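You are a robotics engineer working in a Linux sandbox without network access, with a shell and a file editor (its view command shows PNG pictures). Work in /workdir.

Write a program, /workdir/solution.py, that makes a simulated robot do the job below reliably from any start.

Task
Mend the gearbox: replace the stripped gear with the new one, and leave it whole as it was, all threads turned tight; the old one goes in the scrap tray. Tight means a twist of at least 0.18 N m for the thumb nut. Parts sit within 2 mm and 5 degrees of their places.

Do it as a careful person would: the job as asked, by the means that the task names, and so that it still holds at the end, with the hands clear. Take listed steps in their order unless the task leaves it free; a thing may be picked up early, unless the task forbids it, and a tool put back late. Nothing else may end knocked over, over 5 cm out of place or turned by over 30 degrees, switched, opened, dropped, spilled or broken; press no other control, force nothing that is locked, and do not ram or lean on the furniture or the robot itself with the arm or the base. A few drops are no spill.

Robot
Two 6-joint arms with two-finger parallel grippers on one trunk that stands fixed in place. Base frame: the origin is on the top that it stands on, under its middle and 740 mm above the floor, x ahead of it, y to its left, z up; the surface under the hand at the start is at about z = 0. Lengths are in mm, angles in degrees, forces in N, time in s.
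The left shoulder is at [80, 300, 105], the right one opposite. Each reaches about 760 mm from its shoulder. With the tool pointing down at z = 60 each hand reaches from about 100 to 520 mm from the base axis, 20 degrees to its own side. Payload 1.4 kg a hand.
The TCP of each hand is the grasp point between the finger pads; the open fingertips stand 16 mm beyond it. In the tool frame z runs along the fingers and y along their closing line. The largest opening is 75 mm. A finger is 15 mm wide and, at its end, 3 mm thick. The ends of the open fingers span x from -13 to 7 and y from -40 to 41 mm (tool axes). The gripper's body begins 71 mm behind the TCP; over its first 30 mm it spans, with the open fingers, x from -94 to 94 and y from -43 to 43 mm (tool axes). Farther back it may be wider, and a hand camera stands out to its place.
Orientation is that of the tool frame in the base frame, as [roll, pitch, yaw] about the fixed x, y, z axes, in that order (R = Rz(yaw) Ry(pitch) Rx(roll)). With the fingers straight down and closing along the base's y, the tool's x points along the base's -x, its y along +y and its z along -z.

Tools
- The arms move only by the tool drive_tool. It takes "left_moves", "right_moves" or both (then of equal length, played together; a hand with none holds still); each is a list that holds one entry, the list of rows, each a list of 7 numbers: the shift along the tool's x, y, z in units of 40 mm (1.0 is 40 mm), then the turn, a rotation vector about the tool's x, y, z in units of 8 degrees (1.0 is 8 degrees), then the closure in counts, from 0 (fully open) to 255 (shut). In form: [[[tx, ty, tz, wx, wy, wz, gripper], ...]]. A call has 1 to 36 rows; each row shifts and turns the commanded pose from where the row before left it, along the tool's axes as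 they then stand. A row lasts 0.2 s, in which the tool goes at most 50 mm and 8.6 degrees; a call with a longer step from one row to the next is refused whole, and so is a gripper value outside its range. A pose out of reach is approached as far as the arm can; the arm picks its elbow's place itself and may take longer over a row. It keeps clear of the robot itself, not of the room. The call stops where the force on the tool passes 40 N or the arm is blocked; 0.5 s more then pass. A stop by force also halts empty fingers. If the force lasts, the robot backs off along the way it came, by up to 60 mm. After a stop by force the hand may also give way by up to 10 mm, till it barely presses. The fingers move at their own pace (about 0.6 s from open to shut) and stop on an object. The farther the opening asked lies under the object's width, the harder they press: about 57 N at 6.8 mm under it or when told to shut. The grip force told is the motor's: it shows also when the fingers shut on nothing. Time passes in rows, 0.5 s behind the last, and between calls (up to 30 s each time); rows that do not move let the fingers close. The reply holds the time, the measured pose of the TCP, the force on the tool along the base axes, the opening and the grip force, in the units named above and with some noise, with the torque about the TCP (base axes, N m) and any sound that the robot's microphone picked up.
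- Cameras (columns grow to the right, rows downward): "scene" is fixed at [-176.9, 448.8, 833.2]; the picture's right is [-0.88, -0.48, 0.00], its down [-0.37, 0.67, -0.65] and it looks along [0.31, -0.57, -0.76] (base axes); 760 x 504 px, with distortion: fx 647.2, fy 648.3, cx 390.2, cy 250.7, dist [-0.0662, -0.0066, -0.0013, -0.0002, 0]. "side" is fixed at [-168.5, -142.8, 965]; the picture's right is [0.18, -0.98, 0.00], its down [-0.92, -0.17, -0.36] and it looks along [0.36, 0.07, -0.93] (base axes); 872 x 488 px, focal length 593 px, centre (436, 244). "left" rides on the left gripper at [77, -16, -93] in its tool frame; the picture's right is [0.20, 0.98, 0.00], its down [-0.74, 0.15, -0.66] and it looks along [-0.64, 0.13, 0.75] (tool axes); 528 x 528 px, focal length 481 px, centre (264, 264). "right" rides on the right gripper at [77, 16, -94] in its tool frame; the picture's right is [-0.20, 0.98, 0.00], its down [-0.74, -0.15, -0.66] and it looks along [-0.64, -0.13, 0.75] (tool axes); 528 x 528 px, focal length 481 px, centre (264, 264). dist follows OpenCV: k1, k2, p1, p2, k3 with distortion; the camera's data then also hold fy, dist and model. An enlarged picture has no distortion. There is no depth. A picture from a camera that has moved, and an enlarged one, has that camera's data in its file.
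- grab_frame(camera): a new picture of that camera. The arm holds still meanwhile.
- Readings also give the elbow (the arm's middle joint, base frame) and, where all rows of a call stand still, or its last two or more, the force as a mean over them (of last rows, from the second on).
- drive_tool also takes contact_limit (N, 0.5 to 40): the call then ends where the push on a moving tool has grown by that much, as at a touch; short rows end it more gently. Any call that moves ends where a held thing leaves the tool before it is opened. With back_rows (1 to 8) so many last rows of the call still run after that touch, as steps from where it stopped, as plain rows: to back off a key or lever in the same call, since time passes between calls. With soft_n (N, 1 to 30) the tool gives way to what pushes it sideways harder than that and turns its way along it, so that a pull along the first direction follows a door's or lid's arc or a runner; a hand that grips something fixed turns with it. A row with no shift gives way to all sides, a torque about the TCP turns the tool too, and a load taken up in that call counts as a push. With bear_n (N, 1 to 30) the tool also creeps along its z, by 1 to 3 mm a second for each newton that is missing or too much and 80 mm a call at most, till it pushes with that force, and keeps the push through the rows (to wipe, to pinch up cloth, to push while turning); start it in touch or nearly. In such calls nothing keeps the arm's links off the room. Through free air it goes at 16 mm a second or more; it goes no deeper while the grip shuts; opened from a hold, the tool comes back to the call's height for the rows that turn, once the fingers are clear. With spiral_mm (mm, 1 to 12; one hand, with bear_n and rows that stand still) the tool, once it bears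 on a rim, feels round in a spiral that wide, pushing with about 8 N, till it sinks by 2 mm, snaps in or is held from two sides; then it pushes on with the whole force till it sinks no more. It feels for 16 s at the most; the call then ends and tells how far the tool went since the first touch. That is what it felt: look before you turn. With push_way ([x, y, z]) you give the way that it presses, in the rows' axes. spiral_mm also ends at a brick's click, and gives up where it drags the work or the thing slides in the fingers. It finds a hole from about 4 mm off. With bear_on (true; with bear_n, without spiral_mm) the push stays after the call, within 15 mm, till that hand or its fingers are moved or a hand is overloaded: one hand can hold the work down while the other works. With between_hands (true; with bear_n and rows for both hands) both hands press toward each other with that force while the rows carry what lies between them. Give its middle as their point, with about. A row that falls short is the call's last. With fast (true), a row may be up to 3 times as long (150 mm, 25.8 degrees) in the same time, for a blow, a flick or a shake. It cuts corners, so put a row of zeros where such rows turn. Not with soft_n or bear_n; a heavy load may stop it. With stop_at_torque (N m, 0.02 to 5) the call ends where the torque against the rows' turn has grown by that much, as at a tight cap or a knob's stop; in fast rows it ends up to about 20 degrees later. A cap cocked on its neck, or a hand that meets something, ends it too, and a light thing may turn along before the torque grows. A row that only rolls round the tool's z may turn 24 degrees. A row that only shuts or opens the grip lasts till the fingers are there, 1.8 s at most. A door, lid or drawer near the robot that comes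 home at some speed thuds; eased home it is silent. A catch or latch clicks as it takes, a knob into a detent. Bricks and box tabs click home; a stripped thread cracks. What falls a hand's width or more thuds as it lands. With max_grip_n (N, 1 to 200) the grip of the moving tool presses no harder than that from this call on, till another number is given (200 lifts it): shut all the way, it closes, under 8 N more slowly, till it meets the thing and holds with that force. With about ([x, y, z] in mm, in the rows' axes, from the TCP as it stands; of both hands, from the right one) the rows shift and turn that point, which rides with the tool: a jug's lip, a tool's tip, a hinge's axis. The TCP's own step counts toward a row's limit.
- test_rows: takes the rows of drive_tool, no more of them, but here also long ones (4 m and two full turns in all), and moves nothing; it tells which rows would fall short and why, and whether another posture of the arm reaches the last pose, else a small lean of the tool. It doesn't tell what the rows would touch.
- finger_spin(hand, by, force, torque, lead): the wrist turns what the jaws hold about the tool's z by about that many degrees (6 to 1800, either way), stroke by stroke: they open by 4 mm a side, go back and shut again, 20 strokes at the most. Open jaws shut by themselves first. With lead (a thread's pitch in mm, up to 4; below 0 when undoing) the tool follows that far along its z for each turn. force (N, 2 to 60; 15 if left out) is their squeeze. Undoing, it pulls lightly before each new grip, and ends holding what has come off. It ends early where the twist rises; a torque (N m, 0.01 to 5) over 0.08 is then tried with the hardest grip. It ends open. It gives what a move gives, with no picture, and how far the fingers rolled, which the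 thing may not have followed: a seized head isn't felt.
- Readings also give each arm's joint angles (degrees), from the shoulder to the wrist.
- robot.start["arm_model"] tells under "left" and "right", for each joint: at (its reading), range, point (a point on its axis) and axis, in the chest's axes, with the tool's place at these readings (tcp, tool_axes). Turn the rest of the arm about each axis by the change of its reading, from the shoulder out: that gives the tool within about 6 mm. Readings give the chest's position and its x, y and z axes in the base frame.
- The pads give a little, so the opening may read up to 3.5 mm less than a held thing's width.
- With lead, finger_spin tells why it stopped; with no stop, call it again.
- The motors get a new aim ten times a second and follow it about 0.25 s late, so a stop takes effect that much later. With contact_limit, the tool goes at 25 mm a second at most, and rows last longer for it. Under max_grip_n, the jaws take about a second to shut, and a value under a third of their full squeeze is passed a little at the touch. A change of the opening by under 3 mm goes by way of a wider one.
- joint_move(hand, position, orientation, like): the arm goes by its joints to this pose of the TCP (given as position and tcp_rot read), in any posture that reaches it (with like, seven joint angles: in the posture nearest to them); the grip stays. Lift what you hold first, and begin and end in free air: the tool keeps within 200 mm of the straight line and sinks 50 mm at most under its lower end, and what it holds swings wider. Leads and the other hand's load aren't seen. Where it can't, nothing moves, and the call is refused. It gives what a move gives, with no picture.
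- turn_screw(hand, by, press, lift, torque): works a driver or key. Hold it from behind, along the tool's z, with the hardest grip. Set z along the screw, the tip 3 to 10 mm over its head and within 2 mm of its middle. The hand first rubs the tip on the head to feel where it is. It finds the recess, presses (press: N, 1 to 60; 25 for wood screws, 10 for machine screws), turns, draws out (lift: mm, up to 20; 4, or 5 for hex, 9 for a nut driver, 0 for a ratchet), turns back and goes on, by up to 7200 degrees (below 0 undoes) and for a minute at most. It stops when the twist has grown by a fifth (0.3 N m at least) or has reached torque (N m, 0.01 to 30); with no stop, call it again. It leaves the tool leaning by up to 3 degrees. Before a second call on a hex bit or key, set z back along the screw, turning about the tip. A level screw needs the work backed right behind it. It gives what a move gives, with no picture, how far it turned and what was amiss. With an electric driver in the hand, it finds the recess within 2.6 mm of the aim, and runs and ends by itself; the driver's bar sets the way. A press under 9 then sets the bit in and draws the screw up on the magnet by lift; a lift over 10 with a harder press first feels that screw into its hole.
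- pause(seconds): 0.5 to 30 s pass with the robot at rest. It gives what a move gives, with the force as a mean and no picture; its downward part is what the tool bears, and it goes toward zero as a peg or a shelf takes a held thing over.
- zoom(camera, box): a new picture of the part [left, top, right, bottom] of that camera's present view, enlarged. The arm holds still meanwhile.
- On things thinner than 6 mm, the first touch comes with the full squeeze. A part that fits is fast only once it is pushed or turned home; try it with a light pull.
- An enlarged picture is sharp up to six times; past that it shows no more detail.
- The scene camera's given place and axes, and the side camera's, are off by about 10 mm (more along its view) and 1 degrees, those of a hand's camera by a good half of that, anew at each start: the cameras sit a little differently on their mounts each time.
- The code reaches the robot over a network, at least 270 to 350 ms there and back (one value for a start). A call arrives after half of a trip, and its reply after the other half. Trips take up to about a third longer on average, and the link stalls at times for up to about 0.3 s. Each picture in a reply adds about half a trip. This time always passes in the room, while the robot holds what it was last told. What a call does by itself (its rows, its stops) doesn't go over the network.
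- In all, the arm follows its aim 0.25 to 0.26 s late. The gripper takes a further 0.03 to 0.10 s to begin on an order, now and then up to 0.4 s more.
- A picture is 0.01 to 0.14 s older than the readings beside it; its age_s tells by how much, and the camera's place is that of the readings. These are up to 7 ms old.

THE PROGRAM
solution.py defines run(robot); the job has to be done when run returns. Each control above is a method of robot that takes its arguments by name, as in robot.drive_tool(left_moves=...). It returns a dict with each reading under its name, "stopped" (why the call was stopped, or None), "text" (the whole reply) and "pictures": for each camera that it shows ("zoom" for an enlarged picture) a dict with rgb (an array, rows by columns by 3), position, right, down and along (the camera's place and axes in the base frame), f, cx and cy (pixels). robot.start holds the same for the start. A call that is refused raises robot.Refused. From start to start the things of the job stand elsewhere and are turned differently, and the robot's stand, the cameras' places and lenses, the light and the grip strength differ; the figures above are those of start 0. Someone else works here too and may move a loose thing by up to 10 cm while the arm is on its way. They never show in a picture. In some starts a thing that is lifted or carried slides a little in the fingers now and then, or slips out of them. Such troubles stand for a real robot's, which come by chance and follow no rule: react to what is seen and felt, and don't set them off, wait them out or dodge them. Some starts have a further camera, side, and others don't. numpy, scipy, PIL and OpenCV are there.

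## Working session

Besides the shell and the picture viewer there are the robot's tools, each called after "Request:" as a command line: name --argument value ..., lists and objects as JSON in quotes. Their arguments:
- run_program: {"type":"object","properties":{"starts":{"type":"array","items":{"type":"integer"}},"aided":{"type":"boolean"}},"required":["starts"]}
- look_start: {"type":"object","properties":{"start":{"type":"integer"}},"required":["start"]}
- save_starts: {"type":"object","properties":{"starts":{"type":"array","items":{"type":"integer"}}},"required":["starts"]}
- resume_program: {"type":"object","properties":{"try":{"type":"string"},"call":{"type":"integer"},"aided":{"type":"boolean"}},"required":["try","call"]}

Start 0 reads:
time: 0.0
left_position: [398.8, 297.4, 130.8]
left_tcp_rot: [-179.8, 0.2, 180.0]
left_force: [0.2, -0.1, 0.3]
left_torque: [0.01, -0.03, -0.02]
left_gripper_width: 74.9
left_finger_force: 0.1
left_joint angles: [0.3, 24.9, 0.0, 72.7, 82.2, 89.8, 0.3]
left_elbow: [187.5, 299.1, 341.4]
right_position: [306.2, -297.9, 130.6]
right_tcp_rot: [179.9, -0.1, 179.6]
right_force: [0.0, 0.0, 0.9]
right_torque: [-0.01, -0.01, -0.01]
right_gripper_width: 74.9
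right_finger_force: 0.1
right_joint angles: [0.3, 4.0, 0.0, 99.1, 77.0, 89.9, 0.6]
right_elbow: [99.8, -299.1, 369.3]
chest position: [0.2, -0.3, 105.1]
chest axes: [[1.0, 0.0, 0.0], [0.0, 1.0, 0.0], [0.0, 0.0, 1.0]]
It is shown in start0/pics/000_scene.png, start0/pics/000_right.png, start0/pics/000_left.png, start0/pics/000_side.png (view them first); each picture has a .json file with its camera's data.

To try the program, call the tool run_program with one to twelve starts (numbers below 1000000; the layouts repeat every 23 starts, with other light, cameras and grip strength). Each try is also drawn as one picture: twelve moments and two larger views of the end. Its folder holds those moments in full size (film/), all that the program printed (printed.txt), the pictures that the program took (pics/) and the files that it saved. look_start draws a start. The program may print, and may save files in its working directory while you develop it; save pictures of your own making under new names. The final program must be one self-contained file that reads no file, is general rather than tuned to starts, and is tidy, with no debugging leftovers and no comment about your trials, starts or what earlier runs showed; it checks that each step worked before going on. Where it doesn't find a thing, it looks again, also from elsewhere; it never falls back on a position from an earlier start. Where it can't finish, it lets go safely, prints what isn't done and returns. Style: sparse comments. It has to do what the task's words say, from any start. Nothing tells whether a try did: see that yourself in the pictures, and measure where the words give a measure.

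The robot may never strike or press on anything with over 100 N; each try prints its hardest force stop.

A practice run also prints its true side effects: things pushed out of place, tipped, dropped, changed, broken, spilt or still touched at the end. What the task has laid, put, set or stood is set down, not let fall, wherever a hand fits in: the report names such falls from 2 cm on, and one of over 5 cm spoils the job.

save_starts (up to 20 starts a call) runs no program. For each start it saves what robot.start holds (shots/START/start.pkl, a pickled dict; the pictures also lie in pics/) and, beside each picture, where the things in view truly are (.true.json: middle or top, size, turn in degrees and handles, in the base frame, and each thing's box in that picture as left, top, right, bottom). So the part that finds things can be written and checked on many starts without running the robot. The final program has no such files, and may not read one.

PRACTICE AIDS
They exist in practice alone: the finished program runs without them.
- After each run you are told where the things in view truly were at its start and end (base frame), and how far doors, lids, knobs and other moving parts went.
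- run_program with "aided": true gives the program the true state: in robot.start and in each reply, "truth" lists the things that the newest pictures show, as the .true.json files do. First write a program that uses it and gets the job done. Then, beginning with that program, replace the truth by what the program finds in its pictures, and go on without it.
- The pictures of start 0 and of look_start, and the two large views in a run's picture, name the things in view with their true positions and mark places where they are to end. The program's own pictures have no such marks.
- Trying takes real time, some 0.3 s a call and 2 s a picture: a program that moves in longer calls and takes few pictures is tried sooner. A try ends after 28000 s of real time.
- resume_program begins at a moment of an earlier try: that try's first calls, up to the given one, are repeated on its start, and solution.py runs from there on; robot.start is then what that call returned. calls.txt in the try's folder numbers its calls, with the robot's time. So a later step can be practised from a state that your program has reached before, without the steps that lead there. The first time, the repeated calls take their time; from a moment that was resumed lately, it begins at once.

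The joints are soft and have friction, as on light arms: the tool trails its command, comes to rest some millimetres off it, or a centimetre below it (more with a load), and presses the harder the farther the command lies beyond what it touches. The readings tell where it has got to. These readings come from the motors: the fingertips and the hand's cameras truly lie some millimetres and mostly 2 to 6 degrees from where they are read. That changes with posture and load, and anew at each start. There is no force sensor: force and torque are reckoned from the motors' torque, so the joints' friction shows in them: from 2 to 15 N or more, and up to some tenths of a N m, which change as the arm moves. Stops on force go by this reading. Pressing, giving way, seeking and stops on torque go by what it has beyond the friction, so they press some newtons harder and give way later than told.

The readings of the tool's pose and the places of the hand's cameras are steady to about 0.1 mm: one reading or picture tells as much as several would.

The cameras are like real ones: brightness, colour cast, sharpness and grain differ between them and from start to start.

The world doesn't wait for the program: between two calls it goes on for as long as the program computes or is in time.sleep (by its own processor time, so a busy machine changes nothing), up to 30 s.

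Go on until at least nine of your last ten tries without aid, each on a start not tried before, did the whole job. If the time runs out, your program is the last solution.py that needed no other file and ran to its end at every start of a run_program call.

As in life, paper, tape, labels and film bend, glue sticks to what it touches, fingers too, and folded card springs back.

```bash
cd /workdir; ls -laR . | head -50; cat start0/pics/*.json; nproc; free -g; python3 -V
```

```text
.:
total 16
drwxr-xr-x  4 agent agent 4096 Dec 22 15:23 .
drwxr-xr-x 22 root  root  4096 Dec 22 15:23 ..
drwxr-xr-x  2 agent agent 4096 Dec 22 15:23 pics
drwxr-xr-x  3 agent agent 4096 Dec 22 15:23 start0

./pics:
total 8
drwxr-xr-x 2 agent agent 4096 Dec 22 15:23 .
drwxr-xr-x 4 agent agent 4096 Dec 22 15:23 ..

./start0:
total 12
drwxr-xr-x 3 agent agent 4096 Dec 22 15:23 .
drwxr-xr-x 4 agent agent 4096 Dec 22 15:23 ..
drwxr-xr-x 2 agent agent 4096 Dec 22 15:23 pics

./start0/pics:
total 1608
drwxr-xr-x 2 agent agent   4096 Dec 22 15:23 .
drwxr-xr-x 3 agent agent   4096 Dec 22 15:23 ..
-rw-r--r-- 1 agent agent    194 Jan  1  1970 000_left.json
-rw-r--r-- 1 agent agent 281316 Jan  1  1970 000_left.png
-rw-r--r-- 1 agent agent    197 Jan  1  1970 000_right.json
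-rw-r--r-- 1 agent agent 306973 Jan  1  1970 000_right.png
-rw-r--r-- 1 agent agent    277 Jan  1  1970 000_scene.json
-rw-r--r-- 1 agent agent 475577 Jan  1  1970 000_scene.png
-rw-r--r-- 1 agent agent    196 Jan  1  1970 000_side.json
-rw-r--r-- 1 agent agent 552924 Jan  1  1970 000_side.png
{"position": [321.7, 282.5, 223.4], "right": [-0.2032, 0.9791, -0.004], "down": [0.7354, 0.1553, 0.6597], "along": [0.6465, 0.131, -0.7516], "f": 481.0, "cx": 264.0, "cy": 264.0, "age_s": 0.027}{"position": [228.8, -281.9, 224.1], "right": [0.2095, 0.9778, 0.0014], "down": [0.7383, -0.1591, 0.6555], "along": [0.6412, -0.1363, -0.7552], "f": 481.0, "cx": 264.0, "cy": 264.0, "age_s": 0.044}{"position": [-176.9, 448.8, 833.2], "right": [-0.8767, -0.481, 0.0], "down": [-0.3656, 0.6664, -0.6498], "along": [0.3125, -0.5697, -0.7601], "f": 647.2, "cx": 390.2, "cy": 250.7, "fy": 648.3, "dist": [-0.0662, -0.0066, -0.0013, -0.0002, 0], "model": "radial", "age_s": 0.054}{"position": [-168.5, -142.8, 965.0], "right": [0.1812, -0.9834, 0.0], "down": [-0.9159, -0.1688, -0.3642], "along": [0.3582, 0.066, -0.9313], "f": 593.0, "cx": 436.0, "cy": 244.0, "age_s": 0.052}2
               total        used        free      shared  buff/cache   available
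Mem:               3           0           3           0           0           3
Swap:              0           0           0
Python 3.13.15
```

View /workdir/start0/pics/000_scene.png

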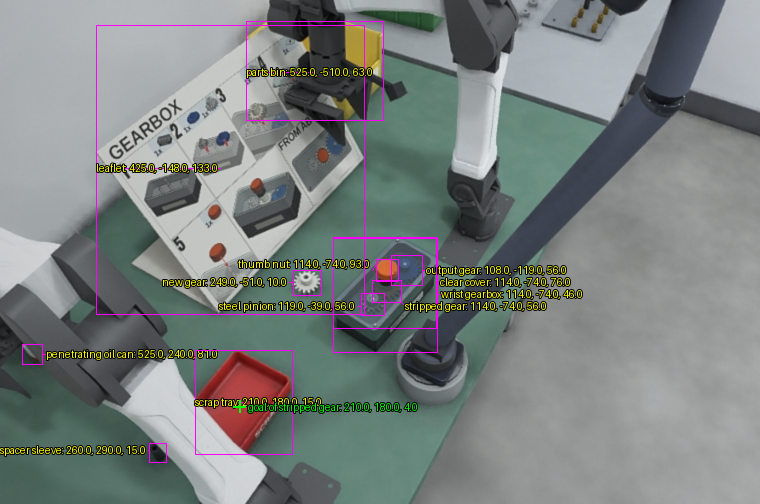

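View /workdir/start0/pics/000_right.png

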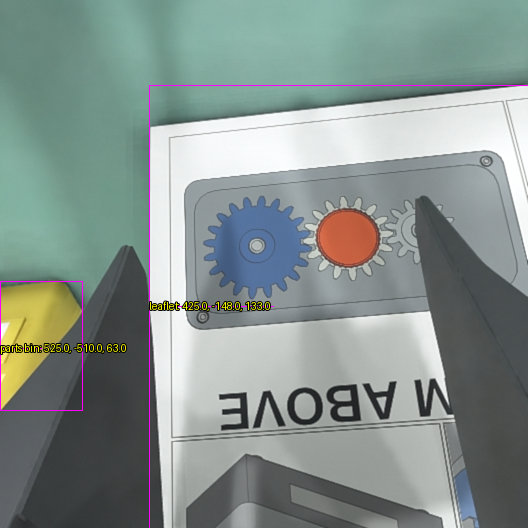

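View /workdir/start0/pics/000_left.png

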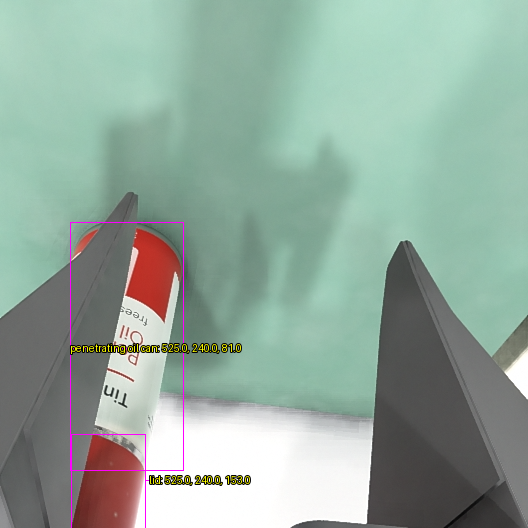

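View /workdir/start0/pics/000_side.png

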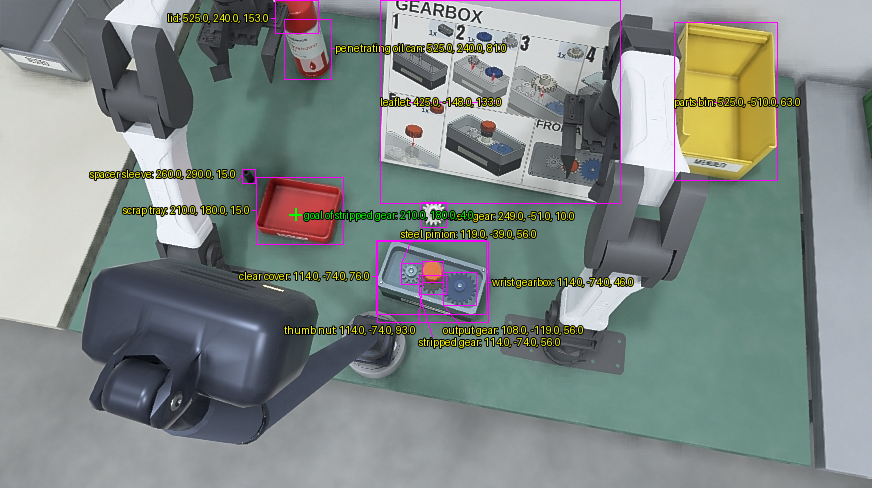

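Request:
save_starts --starts '[0,1,2,3,4,5,6,7,8,9,10,11,12,13,14,15,16,17,18,19]'

```text
shots/0: start.pkl, pics/000_scene.true.json, pics/000_right.true.json, pics/000_left.true.json, pics/000_side.true.json
shots/1: start.pkl, pics/000_scene.true.json, pics/000_right.true.json, pics/000_left.true.json, pics/000_side.true.json
shots/2: start.pkl, pics/000_scene.true.json, pics/000_right.true.json, pics/000_left.true.json, pics/000_side.true.json
shots/3: start.pkl, pics/000_scene.true.json, pics/000_right.true.json, pics/000_left.true.json, pics/000_side.true.json
shots/4: start.pkl, pics/000_scene.true.json, pics/000_right.true.json, pics/000_left.true.json, pics/000_side.true.json
shots/5: start.pkl, pics/000_scene.true.json, pics/000_right.true.json, pics/000_left.true.json, pics/000_side.true.json
shots/6: start.pkl, pics/000_scene.true.json, pics/000_right.true.json, pics/000_left.true.json, pics/000_side.true.json
shots/7: start.pkl, pics/000_scene.true.json, pics/000_right.true.json, pics/000_left.true.json, pics/000_side.true.json
shots/8: start.pkl, pics/000_scene.true.json, pics/000_right.true.json, pics/000_left.true.json, pics/000_side.true.json
shots/9: start.pkl, pics/000_scene.true.json, pics/000_right.true.json, pics/000_left.true.json, pics/000_side.true.json
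shots/10: start.pkl, pics/000_scene.true.json, pics/000_right.true.json, pics/000_left.true.json, pics/000_side.true.json
shots/11: start.pkl, pics/000_scene.true.json, pics/000_right.true.json, pics/000_left.true.json, pics/000_side.true.json
shots/12: start.pkl, pics/000_scene.true.json, pics/000_right.true.json, pics/000_left.true.json, pics/000_side.true.json
shots/13: start.pkl, pics/000_scene.true.json, pics/000_right.true.json, pics/000_left.true.json, pics/000_side.true.json
shots/14: start.pkl, pics/000_scene.true.json, pics/000_right.true.json, pics/000_left.true.json, pics/000_side.true.json
shots/15: start.pkl, pics/000_scene.true.json, pics/000_right.true.json, pics/000_left.true.json, pics/000_side.true.json
shots/16: start.pkl, pics/000_scene.true.json, pics/000_right.true.json, pics/000_left.true.json, pics/000_side.true.json
shots/17: start.pkl, pics/000_scene.true.json, pics/000_right.true.json, pics/000_left.true.json, pics/000_side.true.json
shots/18: start.pkl, pics/000_scene.true.json, pics/000_right.true.json, pics/000_left.true.json, pics/000_side.true.json
shots/19: start.pkl, pics/000_scene.true.json, pics/000_right.true.json, pics/000_left.true.json, pics/000_side.true.json
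```

Request:
save_starts --starts '[20,21,22,23,24,25,26,27,28,29,30,31,32,33,34,35,36,37,38,39]'

```text
shots/20: start.pkl, pics/000_scene.true.json, pics/000_right.true.json, pics/000_left.true.json, pics/000_side.true.json
shots/21: start.pkl, pics/000_scene.true.json, pics/000_right.true.json, pics/000_left.true.json, pics/000_side.true.json
shots/22: start.pkl, pics/000_scene.true.json, pics/000_right.true.json, pics/000_left.true.json, pics/000_side.true.json
shots/23: start.pkl, pics/000_scene.true.json, pics/000_right.true.json, pics/000_left.true.json, pics/000_side.true.json
shots/24: start.pkl, pics/000_scene.true.json, pics/000_right.true.json, pics/000_left.true.json, pics/000_side.true.json
shots/25: start.pkl, pics/000_scene.true.json, pics/000_right.true.json, pics/000_left.true.json, pics/000_side.true.json
shots/26: start.pkl, pics/000_scene.true.json, pics/000_right.true.json, pics/000_left.true.json, pics/000_side.true.json
shots/27: start.pkl, pics/000_scene.true.json, pics/000_right.true.json, pics/000_left.true.json, pics/000_side.true.json
shots/28: start.pkl, pics/000_scene.true.json, pics/000_right.true.json, pics/000_left.true.json, pics/000_side.true.json
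shots/29: start.pkl, pics/000_scene.true.json, pics/000_right.true.json, pics/000_left.true.json, pics/000_side.true.json
shots/30: start.pkl, pics/000_scene.true.json, pics/000_right.true.json, pics/000_left.true.json, pics/000_side.true.json
shots/31: start.pkl, pics/000_scene.true.json, pics/000_right.true.json, pics/000_left.true.json, pics/000_side.true.json
shots/32: start.pkl, pics/000_scene.true.json, pics/000_right.true.json, pics/000_left.true.json, pics/000_side.true.json
shots/33: start.pkl, pics/000_scene.true.json, pics/000_right.true.json, pics/000_left.true.json, pics/000_side.true.json
shots/34: start.pkl, pics/000_scene.true.json, pics/000_right.true.json, pics/000_left.true.json, pics/000_side.true.json
shots/35: start.pkl, pics/000_scene.true.json, pics/000_right.true.json, pics/000_left.true.json, pics/000_side.true.json
shots/36: start.pkl, pics/000_scene.true.json, pics/000_right.true.json, pics/000_left.true.json, pics/000_side.true.json
shots/37: start.pkl, pics/000_scene.true.json, pics/000_right.true.json, pics/000_left.true.json, pics/000_side.true.json
shots/38: start.pkl, pics/000_scene.true.json, pics/000_right.true.json, pics/000_left.true.json, pics/000_side.true.json
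shots/39: start.pkl, pics/000_scene.true.json, pics/000_right.true.json, pics/000_left.true.json, pics/000_side.true.json
```

```bash
cd /workdir; ls shots/0/pics; cat shots/0/pics/000_side.true.json; echo; python3 -c "
import pickle
s=pickle.load(open('shots/0/start.pkl','rb'))
for k,v in s.items():
    if k=='pictures':
        for c,p in v.items(): print(c,{a:(b if a!='rgb' else b.shape) for a,b in p.items()})
    else: print(k,':',v)
"; pip list 2>/dev/null
```

```text
000_left.json
000_left.png
000_left.true.json
000_right.json
000_right.png
000_right.true.json
000_scene.json
000_scene.png
000_scene.true.json
000_side.json
000_side.png
000_side.true.json
{"time_s": 0.0, "things": [{"name": "wrist gearbox", "centre": [114.0, -74.0, 46.0], "size": [164.0, 80.0, 91.0], "yaw": -97.0, "tilt": 0, "foot_top_z": [0.0, 91.0], "box": [377, 241, 488, 322]}, {"name": "steel pinion", "centre": [119.0, -39.0, 56.0], "size": [35.0, 35.0, 20.0], "yaw": -82.0, "tilt": 0, "foot_top_z": [46.0, 66.0], "box": [401, 263, 422, 284]}, {"name": "output gear", "centre": [108.0, -119.0, 56.0], "size": [55.0, 55.0, 20.0], "yaw": -88.0, "tilt": 0, "foot_top_z": [46.0, 66.0], "box": [443, 272, 476, 305]}, {"name": "new gear", "centre": [249.0, -51.0, 10.0], "size": [45.0, 45.0, 20.0], "yaw": 44.0, "tilt": 0, "foot_top_z": [0.0, 20.0], "box": [421, 202, 446, 227]}, {"name": "clear cover", "centre": [114.0, -74.0, 76.0], "size": [164.0, 80.0, 16.0], "yaw": -97.0, "tilt": 0, "foot_top_z": [68.0, 84.0], "box": [376, 240, 486, 314]}, {"name": "thumb nut", "centre": [114.0, -74.0, 93.0], "size": [32.0, 32.0, 18.0], "yaw": -97.0, "tilt": 0, "foot_top_z": [84.0, 102.0], "box": [422, 261, 443, 282]}, {"name": "stripped gear", "centre": [114.0, -74.0, 56.0], "size": [45.0, 45.0, 20.0], "yaw": -97.0, "tilt":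 0, "foot_top_z": [46.0, 66.0], "box": [419, 275, 446, 294]}, {"name": "scrap tray", "top": [210.0, 180.0, 4.0], "size": [124.0, 94.0], "yaw": -90.0}, {"name": "lid", "centre": [525.0, 240.0, 153.0], "size": [66.0, 66.0, 46.0], "yaw": -80.0, "tilt": 0, "foot_top_z": [130.0, 176.0], "box": [275, 0, 318, 33]}, {"name": "penetrating oil can", "centre": [525.0, 240.0, 81.0], "size": [66.0, 66.0, 162.0], "yaw": -80.0, "tilt": 0, "foot_top_z": [0.0, 162.0], "box": [284, 19, 331, 79]}, {"name": "spacer sleeve", "centre": [260.0, 290.0, 15.0], "size": [14.0, 13.0, 29.0], "yaw": -80.0, "tilt": 0, "foot_top_z": [0.0, 29.0], "box": [242, 169, 255, 183]}, {"name": "leaflet", "centre": [425.0, -148.0, 133.0], "size": [420.0, 193.0, 265.0], "yaw": -92.0, "tilt": 0, "foot_top_z": [0.0, 265.0], "box": [380, 0, 620, 203]}, {"name": "scrap tray", "centre": [210.0, 180.0, 15.0], "size": [130.0, 100.0, 30.0], "yaw": -90.0, "tilt": 0, "foot_top_z": [0.0, 30.0], "box": [256, 177, 343, 244]}, {"name": "parts bin", "centre": [525.0, -510.0, 63.0], "size": [150.0, 235.0, 125.0], "yaw": -90.0, "tilt": 0, "foot_top_z": [0.0, 125.0], "handles": [[411.0, -510.0, 65.0]], "box": [674, 22, 777, 180]}]}
stopped : None
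text : time: 0.0
left_position: [398.8, 297.4, 130.8]
left_tcp_rot: [-179.8, 0.2, 180.0]
left_force: [0.2, -0.1, 0.3]
left_torque: [0.01, -0.03, -0.02]
left_gripper_width: 74.9
left_finger_force: 0.1
left_joint angles: [0.3, 24.9, 0.0, 72.7, 82.2, 89.8, 0.3]
left_elbow: [187.5, 299.1, 341.4]
right_position: [306.2, -297.9, 130.6]
right_tcp_rot: [179.9, -0.1, 179.6]
right_force: [0.0, 0.0, 0.9]
right_torque: [-0.01, -0.01, -0.01]
right_gripper_width: 74.9
right_finger_force: 0.1
right_joint angles: [0.3, 4.0, 0.0, 99.1, 77.0, 89.9, 0.6]
right_elbow: [99.8, -299.1, 369.3]
chest position: [0.2, -0.3, 105.1]
chest axes: [[1.0, 0.0, 0.0], [0.0, 1.0, 0.0], [0.0, 0.0, 1.0]]
time : 0.0
left_position : [398.8, 297.4, 130.8]
left_tcp_rot : [-179.8, 0.2, 180.0]
left_force : [0.2, -0.1, 0.3]
left_torque : [0.01, -0.03, -0.02]
left_gripper_width : 74.9
left_finger_force : 0.1
left_joint angles : [0.3, 24.9, 0.0, 72.7, 82.2, 89.8, 0.3]
left_elbow : [187.5, 299.1, 341.4]
right_position : [306.2, -297.9, 130.6]
right_tcp_rot : [179.9, -0.1, 179.6]
right_force : [0.0, 0.0, 0.9]
right_torque : [-0.01, -0.01, -0.01]
right_gripper_width : 74.9
right_finger_force : 0.1
right_joint angles : [0.3, 4.0, 0.0, 99.1, 77.0, 89.9, 0.6]
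right_elbow : [99.8, -299.1, 369.3]
chest position : [0.2, -0.3, 105.1]
chest axes : [[1.0, 0.0, 0.0], [0.0, 1.0, 0.0], [0.0, 0.0, 1.0]]
scene {'position': array([-176.9,  448.8,  833.2]), 'right': array([-0.8767, -0.481 ,  0.    ]), 'down': array([-0.3656,  0.6664, -0.6498]), 'along': array([ 0.3125, -0.5697, -0.7601]), 'f': 647.2, 'cx': 390.2, 'cy': 250.7, 'fy': 648.3, 'dist': array([-0.0662, -0.0066, -0.0013, -0.0002,  0.    ]), 'model': 'radial', 'age_s': 0.054, 'rgb': (504, 760, 3)}
right {'position': array([ 228.8, -281.9,  224.1]), 'right': array([0.2095, 0.9778, 0.0014]), 'down': array([ 0.7383, -0.1591,  0.6555]), 'along': array([ 0.6412, -0.1363, -0.7552]), 'f': 481.0, 'cx': 264.0, 'cy': 264.0, 'age_s': 0.044, 'rgb': (528, 528, 3)}
left {'position': array([321.7, 282.5, 223.4]), 'right': array([-0.2032,  0.9791, -0.004 ]), 'down': array([0.7354, 0.1553, 0.6597]), 'along': array([ 0.6465,  0.131 , -0.7516]), 'f': 481.0, 'cx': 264.0, 'cy': 264.0, 'age_s': 0.027, 'rgb': (528, 528, 3)}
side {'position': array([-168.5, -142.8,  965. ]), 'right': array([ 0.1812, -0.9834,  0.    ]), 'down': array([-0.9159, -0.1688, -0.3642]), 'along': array([ 0.3582,  0.066 , -0.9313]), 'f': 593.0, 'cx': 436.0, 'cy': 244.0, 'age_s': 0.052, 'rgb': (488, 872, 3)}
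arm_model : {'left': {'at': [0.27, 24.91, 0.0, 72.74, 82.17, 89.83, 0.32], 'range': [[-148.0, 173.0], [-88.0, 118.0], [0.0, 0.0], [2.0, 175.0], [-88.0, 88.0], [2.0, 178.0], [-118.0, 118.0]], 'point': [[60.0, 300.0, -40.9], [80.0, 299.9, 0.0], [80.0, 299.9, 0.0], [191.2, 299.3, 239.5], [442.0, 298.1, 266.3], [481.7, 298.0, 192.4], [442.4, 298.1, 157.0]], 'axis': [[0.0, 0.0, -1.0], [0.0048, 1.0, 0.0], [0.0, 0.0, 0.0], [0.0048, 1.0, 0.0], [0.0048, 1.0, 0.0], [1.0, -0.0048, 0.0031], [-0.0031, 0.003, 1.0]], 'slides': [False, False, False, False, False, False, False], 'tcp': [398.8, 297.6, 25.9], 'tool_axes': [[-1.0, -0.0008, -0.0031], [-0.0008, 1.0, -0.003], [0.0031, -0.003, -1.0]]}, 'right': {'at': [0.27, 4.04, 0.0, 99.14, 76.97, 89.89, 0.63], 'range': [[-148.0, 173.0], [-88.0, 118.0], [0.0, 0.0], [2.0, 175.0], [-88.0, 88.0], [2.0, 178.0], [-118.0, 118.0]], 'point': [[60.0, -300.0, -40.9], [80.0, -299.9, 0.0], [80.0, -299.9, 0.0], [98.6, -299.8, 263.4], [350.8, -298.6, 265.9], [390.1, -298.4, 191.8], [350.5, -298.5, 156.6]], 'axis': [[0.0, 0.0, 1.0], [-0.0048, 1.0, 0.0], [0.0, 0.0, 0.0], [-0.0048, 1.0, 0.0], [-0.0048, 1.0, 0.0], [-1.0, -0.0048, 0.0026], [-0.0026, 0.0019, -1.0]], 'slides': [False, False, False, False, False, False, False], 'tcp': [306.2, -298.0, 25.7], 'tool_axes': [[-1.0, 0.0062, 0.0026], [0.0062, 1.0, 0.0018], [-0.0026, 0.0019, -1.0]]}}
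```

```bash
cd /workdir; cat > tr.py <<'E'
import json,glob,pickle
def truth(s):
    T={}
    for f in glob.glob(f'shots/{s}/pics/*.true.json'):
        for t in json.load(open(f))['things']:
            if 'centre' in t: T[(t['name'],tuple(t['centre']))]=t
    return list(T.values())
if __name__=='__main__':
  for s in range(25):
    st=pickle.load(open(f'shots/{s}/start.pkl','rb'))
    print('---',s,list(st['pictures']),st['left_position'],st['right_position'],st['chest position'],st['pictures']['scene']['position'],st['pictures']['scene']['rgb'].shape, st['pictures']['scene']['f'])
    print('; '.join(f"{t['name']} {[int(x) for x in t['centre']]} {[int(x) for x in t['size']]} {int(t['yaw'])}" for t in sorted(truth(s),key=lambda t:t['name'])))
E
python3 tr.py; python3 -c "import cv2,scipy,numpy;print(cv2.__version__,scipy.__version__,numpy.__version__)"; python3 -c "import matplotlib"; python3 -c "import torch"; which gcc g++
```

```text
--- 0 ['scene', 'right', 'left', 'side'] [398.8, 297.4, 130.8] [306.2, -297.9, 130.6] [0.2, -0.3, 105.1] [-176.9  448.8  833.2] (504, 760, 3) 647.2
clear cover [114, -74, 76] [164, 80, 16] -97; leaflet [425, -148, 133] [420, 193, 265] -92; lid [525, 240, 153] [66, 66, 46] -80; new gear [249, -51, 10] [45, 45, 20] 44; output gear [108, -119, 56] [55, 55, 20] -88; parts bin [525, -510, 63] [150, 235, 125] -90; penetrating oil can [525, 240, 81] [66, 66, 162] -80; scrap tray [210, 180, 15] [130, 100, 30] -90; spacer sleeve [260, 290, 15] [14, 13, 29] -80; steel pinion [119, -39, 56] [35, 35, 20] -82; stripped gear [114, -74, 56] [45, 45, 20] -97; thumb nut [114, -74, 93] [32, 32, 18] -97; wrist gearbox [114, -74, 46] [164, 80, 91] -97
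--- 1 ['scene', 'right', 'left', 'side'] [399.3, 297.9, 123.9] [398.3, -297.7, 130.6] [0.1, -0.0, 104.8] [-257.1  573.4 1100.3] (504, 760, 3) 647.2
clear cover [311, -164, 76] [164, 80, 16] -91; leaflet [478, -80, 133] [420, 193, 265] -86; lid [525, 240, 153] [66, 66, 46] -80; new gear [133, -152, 10] [45, 45, 20] -124; output gear [311, -210, 56] [55, 55, 20] -82; parts bin [525, -510, 63] [150, 235, 125] -90; penetrating oil can [525, 240, 81] [66, 66, 162] -80; scrap tray [210, 180, 15] [130, 100, 30] -90; spacer sleeve [260, 290, 15] [14, 13, 29] -80; steel pinion [312, -129, 56] [35, 35, 20] -76; stripped gear [311, -164, 56] [45, 45, 20] -91; thumb nut [311, -164, 93] [32, 32, 18] -91; wrist gearbox [311, -164, 46] [164, 80, 91] -91
--- 2 ['scene', 'right', 'left', 'side'] [398.7, 297.9, 131.7] [397.0, -298.3, 131.1] [0.2, -0.0, 105.1] [-122.8  377.1  850.9] (504, 760, 3) 628.3
clear cover [269, -161, 76] [164, 80, 16] -116; leaflet [520, -112, 133] [420, 193, 265] -83; lid [525, 240, 153] [66, 66, 46] -80; new gear [21, -167, 10] [45, 45, 20] -23; output gear [249, -202, 56] [55, 55, 20] -107; parts bin [525, -510, 63] [150, 235, 125] -90; penetrating oil can [525, 240, 81] [66, 66, 162] -80; scrap tray [210, 180, 15] [130, 100, 30] -90; spacer sleeve [260, 290, 15] [14, 13, 29] -80; steel pinion [285, -130, 56] [35, 35, 20] -101; stripped gear [269, -161, 56] [45, 45, 20] -116; thumb nut [269, -161, 93] [32, 32, 18] -116; wrist gearbox [269, -161, 46] [164, 80, 91] -116
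--- 3 ['scene', 'right', 'left', 'side'] [307.2, 298.3, 130.8] [398.0, -298.0, 130.5] [0.1, 0.1, 105.1] [-118.1 -494.4  812.7] (504, 760, 3) 647.2
clear cover [157, 97, 76] [164, 80, 16] -60; leaflet [414, 38, 133] [420, 193, 265] -89; lid [525, 440, 153] [66, 66, 46] -80; new gear [82, -162, 10] [45, 45, 20] 87; output gear [180, 58, 56] [55, 55, 20] -51; parts bin [525, -310, 63] [150, 235, 125] -90; penetrating oil can [525, 440, 81] [66, 66, 162] -80; scrap tray [210, 380, 15] [130, 100, 30] -90; spacer sleeve [260, 490, 15] [14, 13, 29] -80; steel pinion [139, 128, 56] [35, 35, 20] -45; stripped gear [157, 97, 56] [45, 45, 20] -60; thumb nut [157, 97, 93] [32, 32, 18] -60; wrist gearbox [157, 97, 46] [164, 80, 91] -60
--- 4 ['scene', 'right', 'left', 'side'] [396.9, 297.6, 131.6] [388.1, -219.8, 130.9] [0.3, 0.1, 105.0] [-200.1  462.   753. ] (504, 760, 3) 647.2
clear cover [265, -46, 76] [164, 80, 16] -71; leaflet [500, -134, 133] [420, 193, 265] -94; lid [525, 240, 153] [66, 66, 46] -80; new gear [180, -217, 10] [45, 45, 20] 105; output gear [279, -89, 56] [55, 55, 20] -62; parts bin [525, -510, 63] [150, 235, 125] -90; penetrating oil can [525, 240, 81] [66, 66, 162] -80; scrap tray [210, 180, 15] [130, 100, 30] -90; spacer sleeve [260, 290, 15] [14, 13, 29] -80; steel pinion [253, -12, 56] [35, 35, 20] -56; stripped gear [265, -46, 56] [45, 45, 20] -71; thumb nut [265, -46, 93] [32, 32, 18] -71; wrist gearbox [265, -46, 46] [164, 80, 91] -71
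--- 5 ['scene', 'right', 'left', 'side'] [399.0, 297.7, 121.7] [307.9, -298.4, 130.6] [-0.0, -0.0, 105.1] [-251.3  389.3  812.6] (504, 760, 3) 647.2
clear cover [297, -442, 76] [164, 80, 16] -92; leaflet [456, -255, 133] [420, 193, 265] -91; lid [525, 140, 153] [66, 66, 46] -80; new gear [78, -109, 10] [45, 45, 20] -63; output gear [295, -487, 56] [55, 55, 20] -83; parts bin [525, -610, 63] [150, 235, 125] -90; penetrating oil can [525, 140, 81] [66, 66, 162] -80; scrap tray [206, -81, 15] [130, 100, 30] -92; spacer sleeve [260, 190, 15] [14, 13, 29] -80; steel pinion [298, -407, 56] [35, 35, 20] -77; stripped gear [297, -442, 56] [45, 45, 20] -92; thumb nut [297, -442, 93] [32, 32, 18] -92; wrist gearbox [297, -442, 46] [164, 80, 91] -92
--- 6 ['scene', 'right', 'left', 'side'] [398.3, 297.9, 130.8] [380.4, -408.8, 130.6] [0.1, -0.1, 105.0] [-178.2  510.8  734. ] (504, 760, 3) 647.2
clear cover [193, -111, 76] [164, 80, 16] -90; leaflet [406, -81, 133] [420, 193, 265] -96; lid [525, 240, 153] [66, 66, 46] -80; new gear [32, -151, 10] [45, 45, 20] -60; output gear [193, -156, 56] [55, 55, 20] -81; parts bin [525, -510, 63] [150, 235, 125] -90; penetrating oil can [525, 240, 81] [66, 66, 162] -80; scrap tray [210, 180, 15] [130, 100, 30] -90; spacer sleeve [260, 290, 15] [14, 13, 29] -80; steel pinion [193, -75, 56] [35, 35, 20] -75; stripped gear [193, -111, 56] [45, 45, 20] -90; thumb nut [193, -111, 93] [32, 32, 18] -90; wrist gearbox [193, -111, 46] [164, 80, 91] -90
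--- 7 ['scene', 'right', 'left', 'side'] [397.9, 298.2, 137.4] [307.3, -298.3, 130.8] [0.1, 0.1, 105.0] [-487.1  717.8  843.1] (504, 760, 3) 647.2
clear cover [206, -102, 76] [164, 80, 16] -20; leaflet [476, -196, 133] [420, 193, 265] -92; lid [525, 190, 153] [66, 66, 46] -80; new gear [229, -250, 10] [45, 45, 20] 95; output gear [249, -117, 56] [55, 55, 20] -11; parts bin [525, -560, 63] [150, 235, 125] -90; parts bin [525, 680, 63] [150, 235, 125] -93; penetrating oil can [525, 190, 81] [66, 66, 162] -80; scrap tray [210, 130, 15] [130, 100, 30] -90; spacer sleeve [260, 240, 15] [14, 13, 29] -80; steel pinion [173, -89, 56] [35, 35, 20] -5; stripped gear [206, -102, 56] [45, 45, 20] -20; thumb nut [206, -102, 93] [32, 32, 18] -20; wrist gearbox [206, -102, 46] [164, 80, 91] -20
--- 8 ['scene', 'right', 'left', 'side'] [399.4, 298.1, 128.9] [308.9, -298.1, 130.4] [0.1, -0.0, 105.0] [-270.1  455.2  762.1] (504, 760, 3) 647.2
clear cover [152, -78, 76] [164, 80, 16] -26; leaflet [471, -85, 133] [420, 193, 265] -85; lid [525, 240, 153] [66, 66, 46] -80; new gear [201, -399, 10] [45, 45, 20] 121; output gear [193, -97, 56] [55, 55, 20] -17; parts bin [525, -510, 63] [150, 235, 125] -90; penetrating oil can [525, 240, 81] [66, 66, 162] -80; scrap tray [210, 180, 15] [130, 100, 30] -90; spacer sleeve [260, 290, 15] [14, 13, 29] -80; steel pinion [120, -62, 56] [35, 35, 20] -11; stripped gear [152, -78, 56] [45, 45, 20] -26; thumb nut [152, -78, 93] [32, 32, 18] -26; wrist gearbox [152, -78, 46] [164, 80, 91] -26
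--- 9 ['scene', 'right', 'left', 'side'] [400.1, 297.7, 115.7] [398.0, -298.1, 130.7] [0.1, -0.0, 105.0] [-246.6  411.8  818.9] (504, 760, 3) 647.2
clear cover [171, -123, 76] [164, 80, 16] -101; leaflet [520, -168, 133] [420, 193, 265] -89; lid [525, 190, 153] [66, 66, 46] -80; new gear [288, -278, 10] [45, 45, 20] -74; output gear [162, -168, 56] [55, 55, 20] -92; parts bin [525, -560, 63] [150, 235, 125] -90; parts bin [525, 680, 63] [150, 235, 125] -93; penetrating oil can [525, 190, 81] [66, 66, 162] -80; scrap tray [210, 130, 15] [130, 100, 30] -90; spacer sleeve [260, 240, 15] [14, 13, 29] -80; steel pinion [178, -89, 56] [35, 35, 20] -86; stripped gear [171, -123, 56] [45, 45, 20] -101; thumb nut [171, -123, 93] [32, 32, 18] -101; wrist gearbox [171, -123, 46] [164, 80, 91] -101
--- 10 ['scene', 'right', 'left', 'side'] [398.6, 297.8, 123.4] [307.0, -298.0, 130.7] [0.1, -0.1, 105.0] [-150.6  447.2  821.3] (504, 760, 3) 647.2
clear cover [153, -51, 76] [164, 80, 16] -82; leaflet [469, -149, 133] [420, 193, 265] -91; lid [525, 240, 153] [66, 66, 46] -80; new gear [299, -227, 10] [45, 45, 20] -145; output gear [160, -96, 56] [55, 55, 20] -73; parts bin [525, -510, 63] [150, 235, 125] -90; penetrating oil can [525, 240, 81] [66, 66, 162] -80; scrap tray [210, 180, 15] [130, 100, 30] -90; spacer sleeve [260, 290, 15] [14, 13, 29] -80; steel pinion [148, -16, 56] [35, 35, 20] -67; stripped gear [153, -51, 56] [45, 45, 20] -82; thumb nut [153, -51, 93] [32, 32, 18] -82; wrist gearbox [153, -51, 46] [164, 80, 91] -82
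--- 11 ['scene', 'right', 'left', 'side'] [306.3, 298.4, 131.4] [399.9, -297.9, 129.9] [0.1, 0.0, 105.1] [-262.2 -386.9  832.3] (504, 760, 3) 647.2
clear cover [153, 149, 76] [164, 80, 16] -108; leaflet [455, 81, 133] [420, 193, 265] -98; lid [525, 440, 153] [66, 66, 46] -80; new gear [107, -70, 10] [45, 45, 20] -10; output gear [139, 106, 56] [55, 55, 20] -99; parts bin [525, -310, 63] [150, 235, 125] -90; penetrating oil can [525, 440, 81] [66, 66, 162] -80; scrap tray [210, 380, 15] [130, 100, 30] -90; spacer sleeve [260, 490, 15] [14, 13, 29] -80; steel pinion [164, 183, 56] [35, 35, 20] -93; stripped gear [153, 149, 56] [45, 45, 20] -108; thumb nut [153, 149, 93] [32, 32, 18] -108; wrist gearbox [153, 149, 46] [164, 80, 91] -108
--- 12 ['scene', 'right', 'left', 'side'] [399.7, 297.6, 131.6] [388.0, -219.9, 130.8] [-0.2, 0.0, 105.1] [ -55.9 -700.6  707.2] (504, 760, 3) 647.2
clear cover [142, -23, 76] [164, 80, 16] -122; leaflet [495, -205, 133] [420, 193, 265] -93; lid [525, 240, 153] [66, 66, 46] -80; new gear [3, -175, 10] [45, 45, 20] 126; output gear [118, -61, 56] [55, 55, 20] -113; parts bin [525, -510, 63] [150, 235, 125] -90; penetrating oil can [525, 240, 81] [66, 66, 162] -80; scrap tray [210, 180, 15] [130, 100, 30] -90; spacer sleeve [260, 290, 15] [14, 13, 29] -80; steel pinion [160, 7, 56] [35, 35, 20] -107; stripped gear [142, -23, 56] [45, 45, 20] -122; thumb nut [142, -23, 93] [32, 32, 18] -122; wrist gearbox [142, -23, 46] [164, 80, 91] -122
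--- 13 ['scene', 'right', 'left', 'side'] [398.0, 298.6, 134.3] [306.2, -298.1, 130.7] [-0.0, 0.1, 105.2] [-380.5  447.6  599.2] (504, 760, 3) 647.2
clear cover [209, -120, 76] [164, 80, 16] -70; leaflet [445, -194, 133] [420, 193, 265] -81; lid [525, 240, 153] [66, 66, 46] -80; new gear [98, -18, 10] [45, 45, 20] -32; output gear [224, -163, 56] [55, 55, 20] -61; parts bin [525, -510, 63] [150, 235, 125] -90; penetrating oil can [525, 240, 81] [66, 66, 162] -80; scrap tray [210, 180, 15] [130, 100, 30] -90; spacer sleeve [260, 290, 15] [14, 13, 29] -80; steel pinion [197, -87, 56] [35, 35, 20] -55; stripped gear [209, -120, 56] [45, 45, 20] -70; thumb nut [209, -120, 93] [32, 32, 18] -70; wrist gearbox [209, -120, 46] [164, 80, 91] -70
--- 14 ['scene', 'right', 'left', 'side'] [379.1, 408.2, 128.3] [398.4, -298.1, 130.5] [0.0, 0.0, 104.9] [-453.9  480.4  640. ] (504, 760, 3) 647.2
clear cover [191, 55, 76] [164, 80, 16] -72; leaflet [435, 81, 133] [420, 193, 265] -77; lid [525, 440, 153] [66, 66, 46] -80; new gear [66, -134, 10] [45, 45, 20] 166; output gear [205, 12, 56] [55, 55, 20] -63; parts bin [525, -310, 63] [150, 235, 125] -90; parts bin [525, -690, 63] [150, 235, 125] -87; penetrating oil can [525, 440, 81] [66, 66, 162] -80; scrap tray [210, 380, 15] [130, 100, 30] -90; spacer sleeve [260, 490, 15] [14, 13, 29] -80; steel pinion [181, 89, 56] [35, 35, 20] -57; stripped gear [191, 55, 56] [45, 45, 20] -72; thumb nut [191, 55, 93] [32, 32, 18] -72; wrist gearbox [191, 55, 46] [164, 80, 91] -72
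--- 15 ['scene', 'right', 'left', 'side'] [378.6, 408.2, 131.6] [398.0, -298.1, 130.6] [-0.0, 0.0, 104.8] [-141.7 -774.7 1049.4] (504, 760, 3) 647.2
clear cover [134, 120, 76] [164, 80, 16] -9; leaflet [405, 98, 133] [420, 193, 265] -84; lid [525, 440, 153] [66, 66, 46] -80; new gear [155, -113, 10] [45, 45, 20] -144; output gear [179, 113, 56] [55, 55, 20] 0; parts bin [525, -310, 63] [150, 235, 125] -90; parts bin [525, -690, 63] [150, 235, 125] -87; penetrating oil can [525, 440, 81] [66, 66, 162] -80; scrap tray [210, 380, 15] [130, 100, 30] -90; spacer sleeve [260, 490, 15] [14, 13, 29] -80; steel pinion [99, 126, 56] [35, 35, 20] 6; stripped gear [134, 120, 56] [45, 45, 20] -9; thumb nut [134, 120, 93] [32, 32, 18] -9; wrist gearbox [134, 120, 46] [164, 80, 91] -9
--- 16 ['scene', 'right', 'left', 'side'] [307.1, 297.6, 131.5] [399.2, -297.9, 130.6] [0.1, -0.0, 104.8] [-401.8 -494.9 1139. ] (504, 760, 3) 647.2
clear cover [152, 20, 76] [164, 80, 16] -90; leaflet [430, 132, 133] [420, 193, 265] -87; lid [525, 440, 153] [66, 66, 46] -80; new gear [220, -157, 10] [45, 45, 20] -98; output gear [152, -25, 56] [55, 55, 20] -81; parts bin [525, -310, 63] [150, 235, 125] -90; parts bin [525, -690, 63] [150, 235, 125] -87; penetrating oil can [525, 440, 81] [66, 66, 162] -80; scrap tray [210, 380, 15] [130, 100, 30] -90; spacer sleeve [260, 490, 15] [14, 13, 29] -80; steel pinion [153, 55, 56] [35, 35, 20] -75; stripped gear [152, 20, 56] [45, 45, 20] -90; thumb nut [152, 20, 93] [32, 32, 18] -90; wrist gearbox [152, 20, 46] [164, 80, 91] -90
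--- 17 ['scene', 'right', 'left', 'side'] [397.7, 297.6, 135.5] [398.9, -298.0, 130.7] [0.1, -0.0, 105.1] [  37.1 -490.2  835.4] (504, 760, 3) 647.2
clear cover [213, 117, 76] [164, 80, 16] -31; leaflet [475, 11, 133] [420, 193, 265] -80; lid [525, 440, 153] [66, 66, 46] -80; new gear [58, -83, 10] [45, 45, 20] 39; output gear [251, 94, 56] [55, 55, 20] -22; parts bin [525, -310, 63] [150, 235, 125] -90; parts bin [525, -690, 63] [150, 235, 125] -87; penetrating oil can [525, 440, 81] [66, 66, 162] -80; scrap tray [210, 380, 15] [130, 100, 30] -90; spacer sleeve [260, 490, 15] [14, 13, 29] -80; steel pinion [182, 136, 56] [35, 35, 20] -16; stripped gear [213, 117, 56] [45, 45, 20] -31; thumb nut [213, 117, 93] [32, 32, 18] -31; wrist gearbox [213, 117, 46] [164, 80, 91] -31
--- 18 ['scene', 'right', 'left', 'side'] [397.2, 297.5, 132.1] [397.6, -297.7, 130.8] [-0.1, -0.1, 104.9] [-254.5 -677.7 1068. ] (504, 760, 3) 647.2
clear cover [239, -34, 76] [164, 80, 16] -150; leaflet [504, -137, 133] [420, 193, 265] -82; lid [525, 240, 153] [66, 66, 46] -80; new gear [25, -89, 10] [45, 45, 20] -120; output gear [200, -57, 56] [55, 55, 20] -141; parts bin [525, -510, 63] [150, 235, 125] -90; penetrating oil can [525, 240, 81] [66, 66, 162] -80; scrap tray [210, 180, 15] [130, 100, 30] -90; spacer sleeve [260, 290, 15] [14, 13, 29] -80; steel pinion [270, -16, 56] [35, 35, 20] -135; stripped gear [239, -34, 56] [45, 45, 20] -150; thumb nut [239, -34, 93] [32, 32, 18] -150; wrist gearbox [239, -34, 46] [164, 80, 91] -150
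--- 19 ['scene', 'right', 'left', 'side'] [307.3, 297.8, 131.3] [398.2, -297.8, 130.9] [0.1, -0.2, 105.0] [-369.6 -490.7  606.6] (504, 760, 3) 631.7
clear cover [174, 165, 76] [164, 80, 16] -87; leaflet [446, 65, 133] [420, 193, 265] -87; lid [525, 440, 153] [66, 66, 46] -80; new gear [79, -65, 10] [45, 45, 20] 60; output gear [177, 120, 56] [55, 55, 20] -78; parts bin [525, -310, 63] [150, 235, 125] -90; penetrating oil can [525, 440, 81] [66, 66, 162] -80; scrap tray [210, 380, 15] [130, 100, 30] -90; spacer sleeve [260, 490, 15] [14, 13, 29] -80; steel pinion [172, 200, 56] [35, 35, 20] -72; stripped gear [174, 165, 56] [45, 45, 20] -87; thumb nut [174, 165, 93] [32, 32, 18] -87; wrist gearbox [174, 165, 46] [164, 80, 91] -87
--- 20 ['scene', 'right', 'left', 'side'] [309.0, 297.4, 130.1] [399.1, -298.2, 130.3] [0.0, 0.1, 105.2] [-224.1  675.9  710.5] (504, 760, 3) 610.2
clear cover [188, 3, 76] [164, 80, 16] -136; leaflet [440, 67, 133] [420, 193, 265] -103; lid [525, 440, 153] [66, 66, 46] -80; new gear [110, -163, 10] [45, 45, 20] 65; output gear [155, -29, 56] [55, 55, 20] -127; parts bin [525, -310, 63] [150, 235, 125] -90; parts bin [525, -690, 63] [150, 235, 125] -87; penetrating oil can [525, 440, 81] [66, 66, 162] -80; scrap tray [210, 380, 15] [130, 100, 30] -90; spacer sleeve [260, 490, 15] [14, 13, 29] -80; steel pinion [213, 27, 56] [35, 35, 20] -121; stripped gear [188, 3, 56] [45, 45, 20] -136; thumb nut [188, 3, 93] [32, 32, 18] -136; wrist gearbox [188, 3, 46] [164, 80, 91] -136
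--- 21 ['scene', 'right', 'left', 'side'] [399.2, 297.5, 131.4] [306.5, -297.8, 130.8] [0.1, 0.2, 105.0] [-232.6 -648.8  609.6] (504, 760, 3) 647.2
clear cover [88, -137, 76] [164, 80, 16] -27; leaflet [432, -52, 133] [420, 193, 265] -89; lid [525, 240, 153] [66, 66, 46] -80; new gear [234, -27, 10] [45, 45, 20] -89; output gear [129, -157, 56] [55, 55, 20] -18; parts bin [525, -510, 63] [150, 235, 125] -90; penetrating oil can [525, 240, 81] [66, 66, 162] -80; scrap tray [210, 180, 15] [130, 100, 30] -90; spacer sleeve [260, 290, 15] [14, 13, 29] -80; steel pinion [57, -121, 56] [35, 35, 20] -12; stripped gear [88, -137, 56] [45, 45, 20] -27; thumb nut [88, -137, 93] [32, 32, 18] -27; wrist gearbox [88, -137, 46] [164, 80, 91] -27
--- 22 ['scene', 'right', 'left', 'side'] [398.8, 298.1, 130.6] [305.7, -298.0, 130.8] [-0.1, 0.0, 105.0] [-439.9  596.8 1052.4] (504, 760, 3) 647.2
clear cover [144, -101, 76] [164, 80, 16] -119; leaflet [438, -215, 133] [420, 193, 265] -83; lid [475, 190, 153] [66, 66, 46] -80; new gear [-24, -279, 10] [45, 45, 20] 173; output gear [122, -141, 56] [55, 55, 20] -110; parts bin [475, -560, 63] [150, 235, 125] -90; parts bin [475, 680, 63] [150, 235, 125] -93; penetrating oil can [475, 190, 81] [66, 66, 162] -80; scrap tray [160, 130, 15] [130, 100, 30] -90; spacer sleeve [210, 240, 15] [14, 13, 29] -80; steel pinion [161, -70, 56] [35, 35, 20] -104; stripped gear [144, -101, 56] [45, 45, 20] -119; thumb nut [144, -101, 93] [32, 32, 18] -119; wrist gearbox [144, -101, 46] [164, 80, 91] -119
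--- 23 ['scene', 'right', 'left', 'side'] [398.7, 298.0, 131.0] [306.3, -298.0, 130.9] [0.3, 0.1, 105.1] [-491.  -631.7  978.9] (504, 760, 3) 647.2
clear cover [114, -74, 76] [164, 80, 16] -97; leaflet [425, -148, 133] [420, 193, 265] -92; lid [525, 240, 153] [66, 66, 46] -80; new gear [249, -51, 10] [45, 45, 20] 44; output gear [108, -119, 56] [55, 55, 20] -88; parts bin [525, -510, 63] [150, 235, 125] -90; penetrating oil can [525, 240, 81] [66, 66, 162] -80; scrap tray [210, 180, 15] [130, 100, 30] -90; spacer sleeve [260, 290, 15] [14, 13, 29] -80; steel pinion [119, -39, 56] [35, 35, 20] -82; stripped gear [114, -74, 56] [45, 45, 20] -97; thumb nut [114, -74, 93] [32, 32, 18] -97; wrist gearbox [114, -74, 46] [164, 80, 91] -97
--- 24 ['scene', 'right', 'left', 'side'] [398.9, 297.6, 123.7] [398.4, -298.0, 130.9] [-0.1, 0.1, 104.9] [-124.   522.2  730.9] (504, 760, 3) 612.6
clear cover [311, -164, 76] [164, 80, 16] -91; leaflet [478, -80, 133] [420, 193, 265] -86; lid [525, 240, 153] [66, 66, 46] -80; new gear [133, -152, 10] [45, 45, 20] -124; output gear [311, -210, 56] [55, 55, 20] -82; parts bin [525, -510, 63] [150, 235, 125] -90; penetrating oil can [525, 240, 81] [66, 66, 162] -80; scrap tray [210, 180, 15] [130, 100, 30] -90; spacer sleeve [260, 290, 15] [14, 13, 29] -80; steel pinion [312, -129, 56] [35, 35, 20] -76; stripped gear [311, -164, 56] [45, 45, 20] -91; thumb nut [311, -164, 93] [32, 32, 18] -91; wrist gearbox [311, -164, 46] [164, 80, 91] -91
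4.12.0 1.16.1 2.3.5Traceback (most recent call last):
  File "<string>", line 1, in <module>
    import matplotlib
ModuleNotFoundError: No module named 'matplotlib'
Traceback (most recent call last):
  File "<string>", line 1, in <module>
    import torch
ModuleNotFoundError: No module named 'torch'
which: no gcc in (/usr/local/sbin:/usr/local/bin:/usr/sbin:/usr/bin:/sbin:/bin)
which: no g++ in (/usr/local/sbin:/usr/local/bin:/usr/sbin:/usr/bin:/sbin:/bin)
```

```bash
cd /workdir; cat > mont.py <<'E'
import sys,cv2,numpy as np
def mont(ims,cols,out,w=None,labels=None):
    ims=[cv2.imread(i) if isinstance(i,str) else i for i in ims]
    if w is None: w=ims[0].shape[1]
    h=max(int(i.shape[0]*w/i.shape[1]) for i in ims)
    rows=(len(ims)+cols-1)//cols
    M=np.zeros((rows*h,cols*w,3),np.uint8)
    for k,i in enumerate(ims):
        if i.ndim==2: i=cv2.cvtColor(i,cv2.COLOR_GRAY2BGR)
        hh=int(i.shape[0]*w/i.shape[1])
        j=cv2.resize(i,(w,hh),interpolation=cv2.INTER_AREA if w<i.shape[1] else cv2.INTER_CUBIC)
        cv2.putText(j,str(labels[k]) if labels else str(k),(4,18),0,0.6,(0,255,255),2)
        M[k//cols*h:k//cols*h+hh,k%cols*w:k%cols*w+w]=j
    cv2.imwrite(out,M)
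if __name__=='__main__':
    mont(sys.argv[4:],int(sys.argv[2]),sys.argv[1],int(sys.argv[3]),[a.split('/')[-1][:-4] for a in sys.argv[4:]])
E
mkdir -p v; python3 -c "
from mont import *
mont([f'shots/{s}/pics/000_scene.png' for s in range(12)],3,'v/a.png',640)
mont([f'shots/{s}/pics/000_scene.png' for s in range(12,24)],3,'v/b.png',640,list(range(12,24)))
mont([f'shots/{s}/pics/000_side.png' for s in range(12)],3,'v/c.png',640)
"
```

```text
(no output)
```

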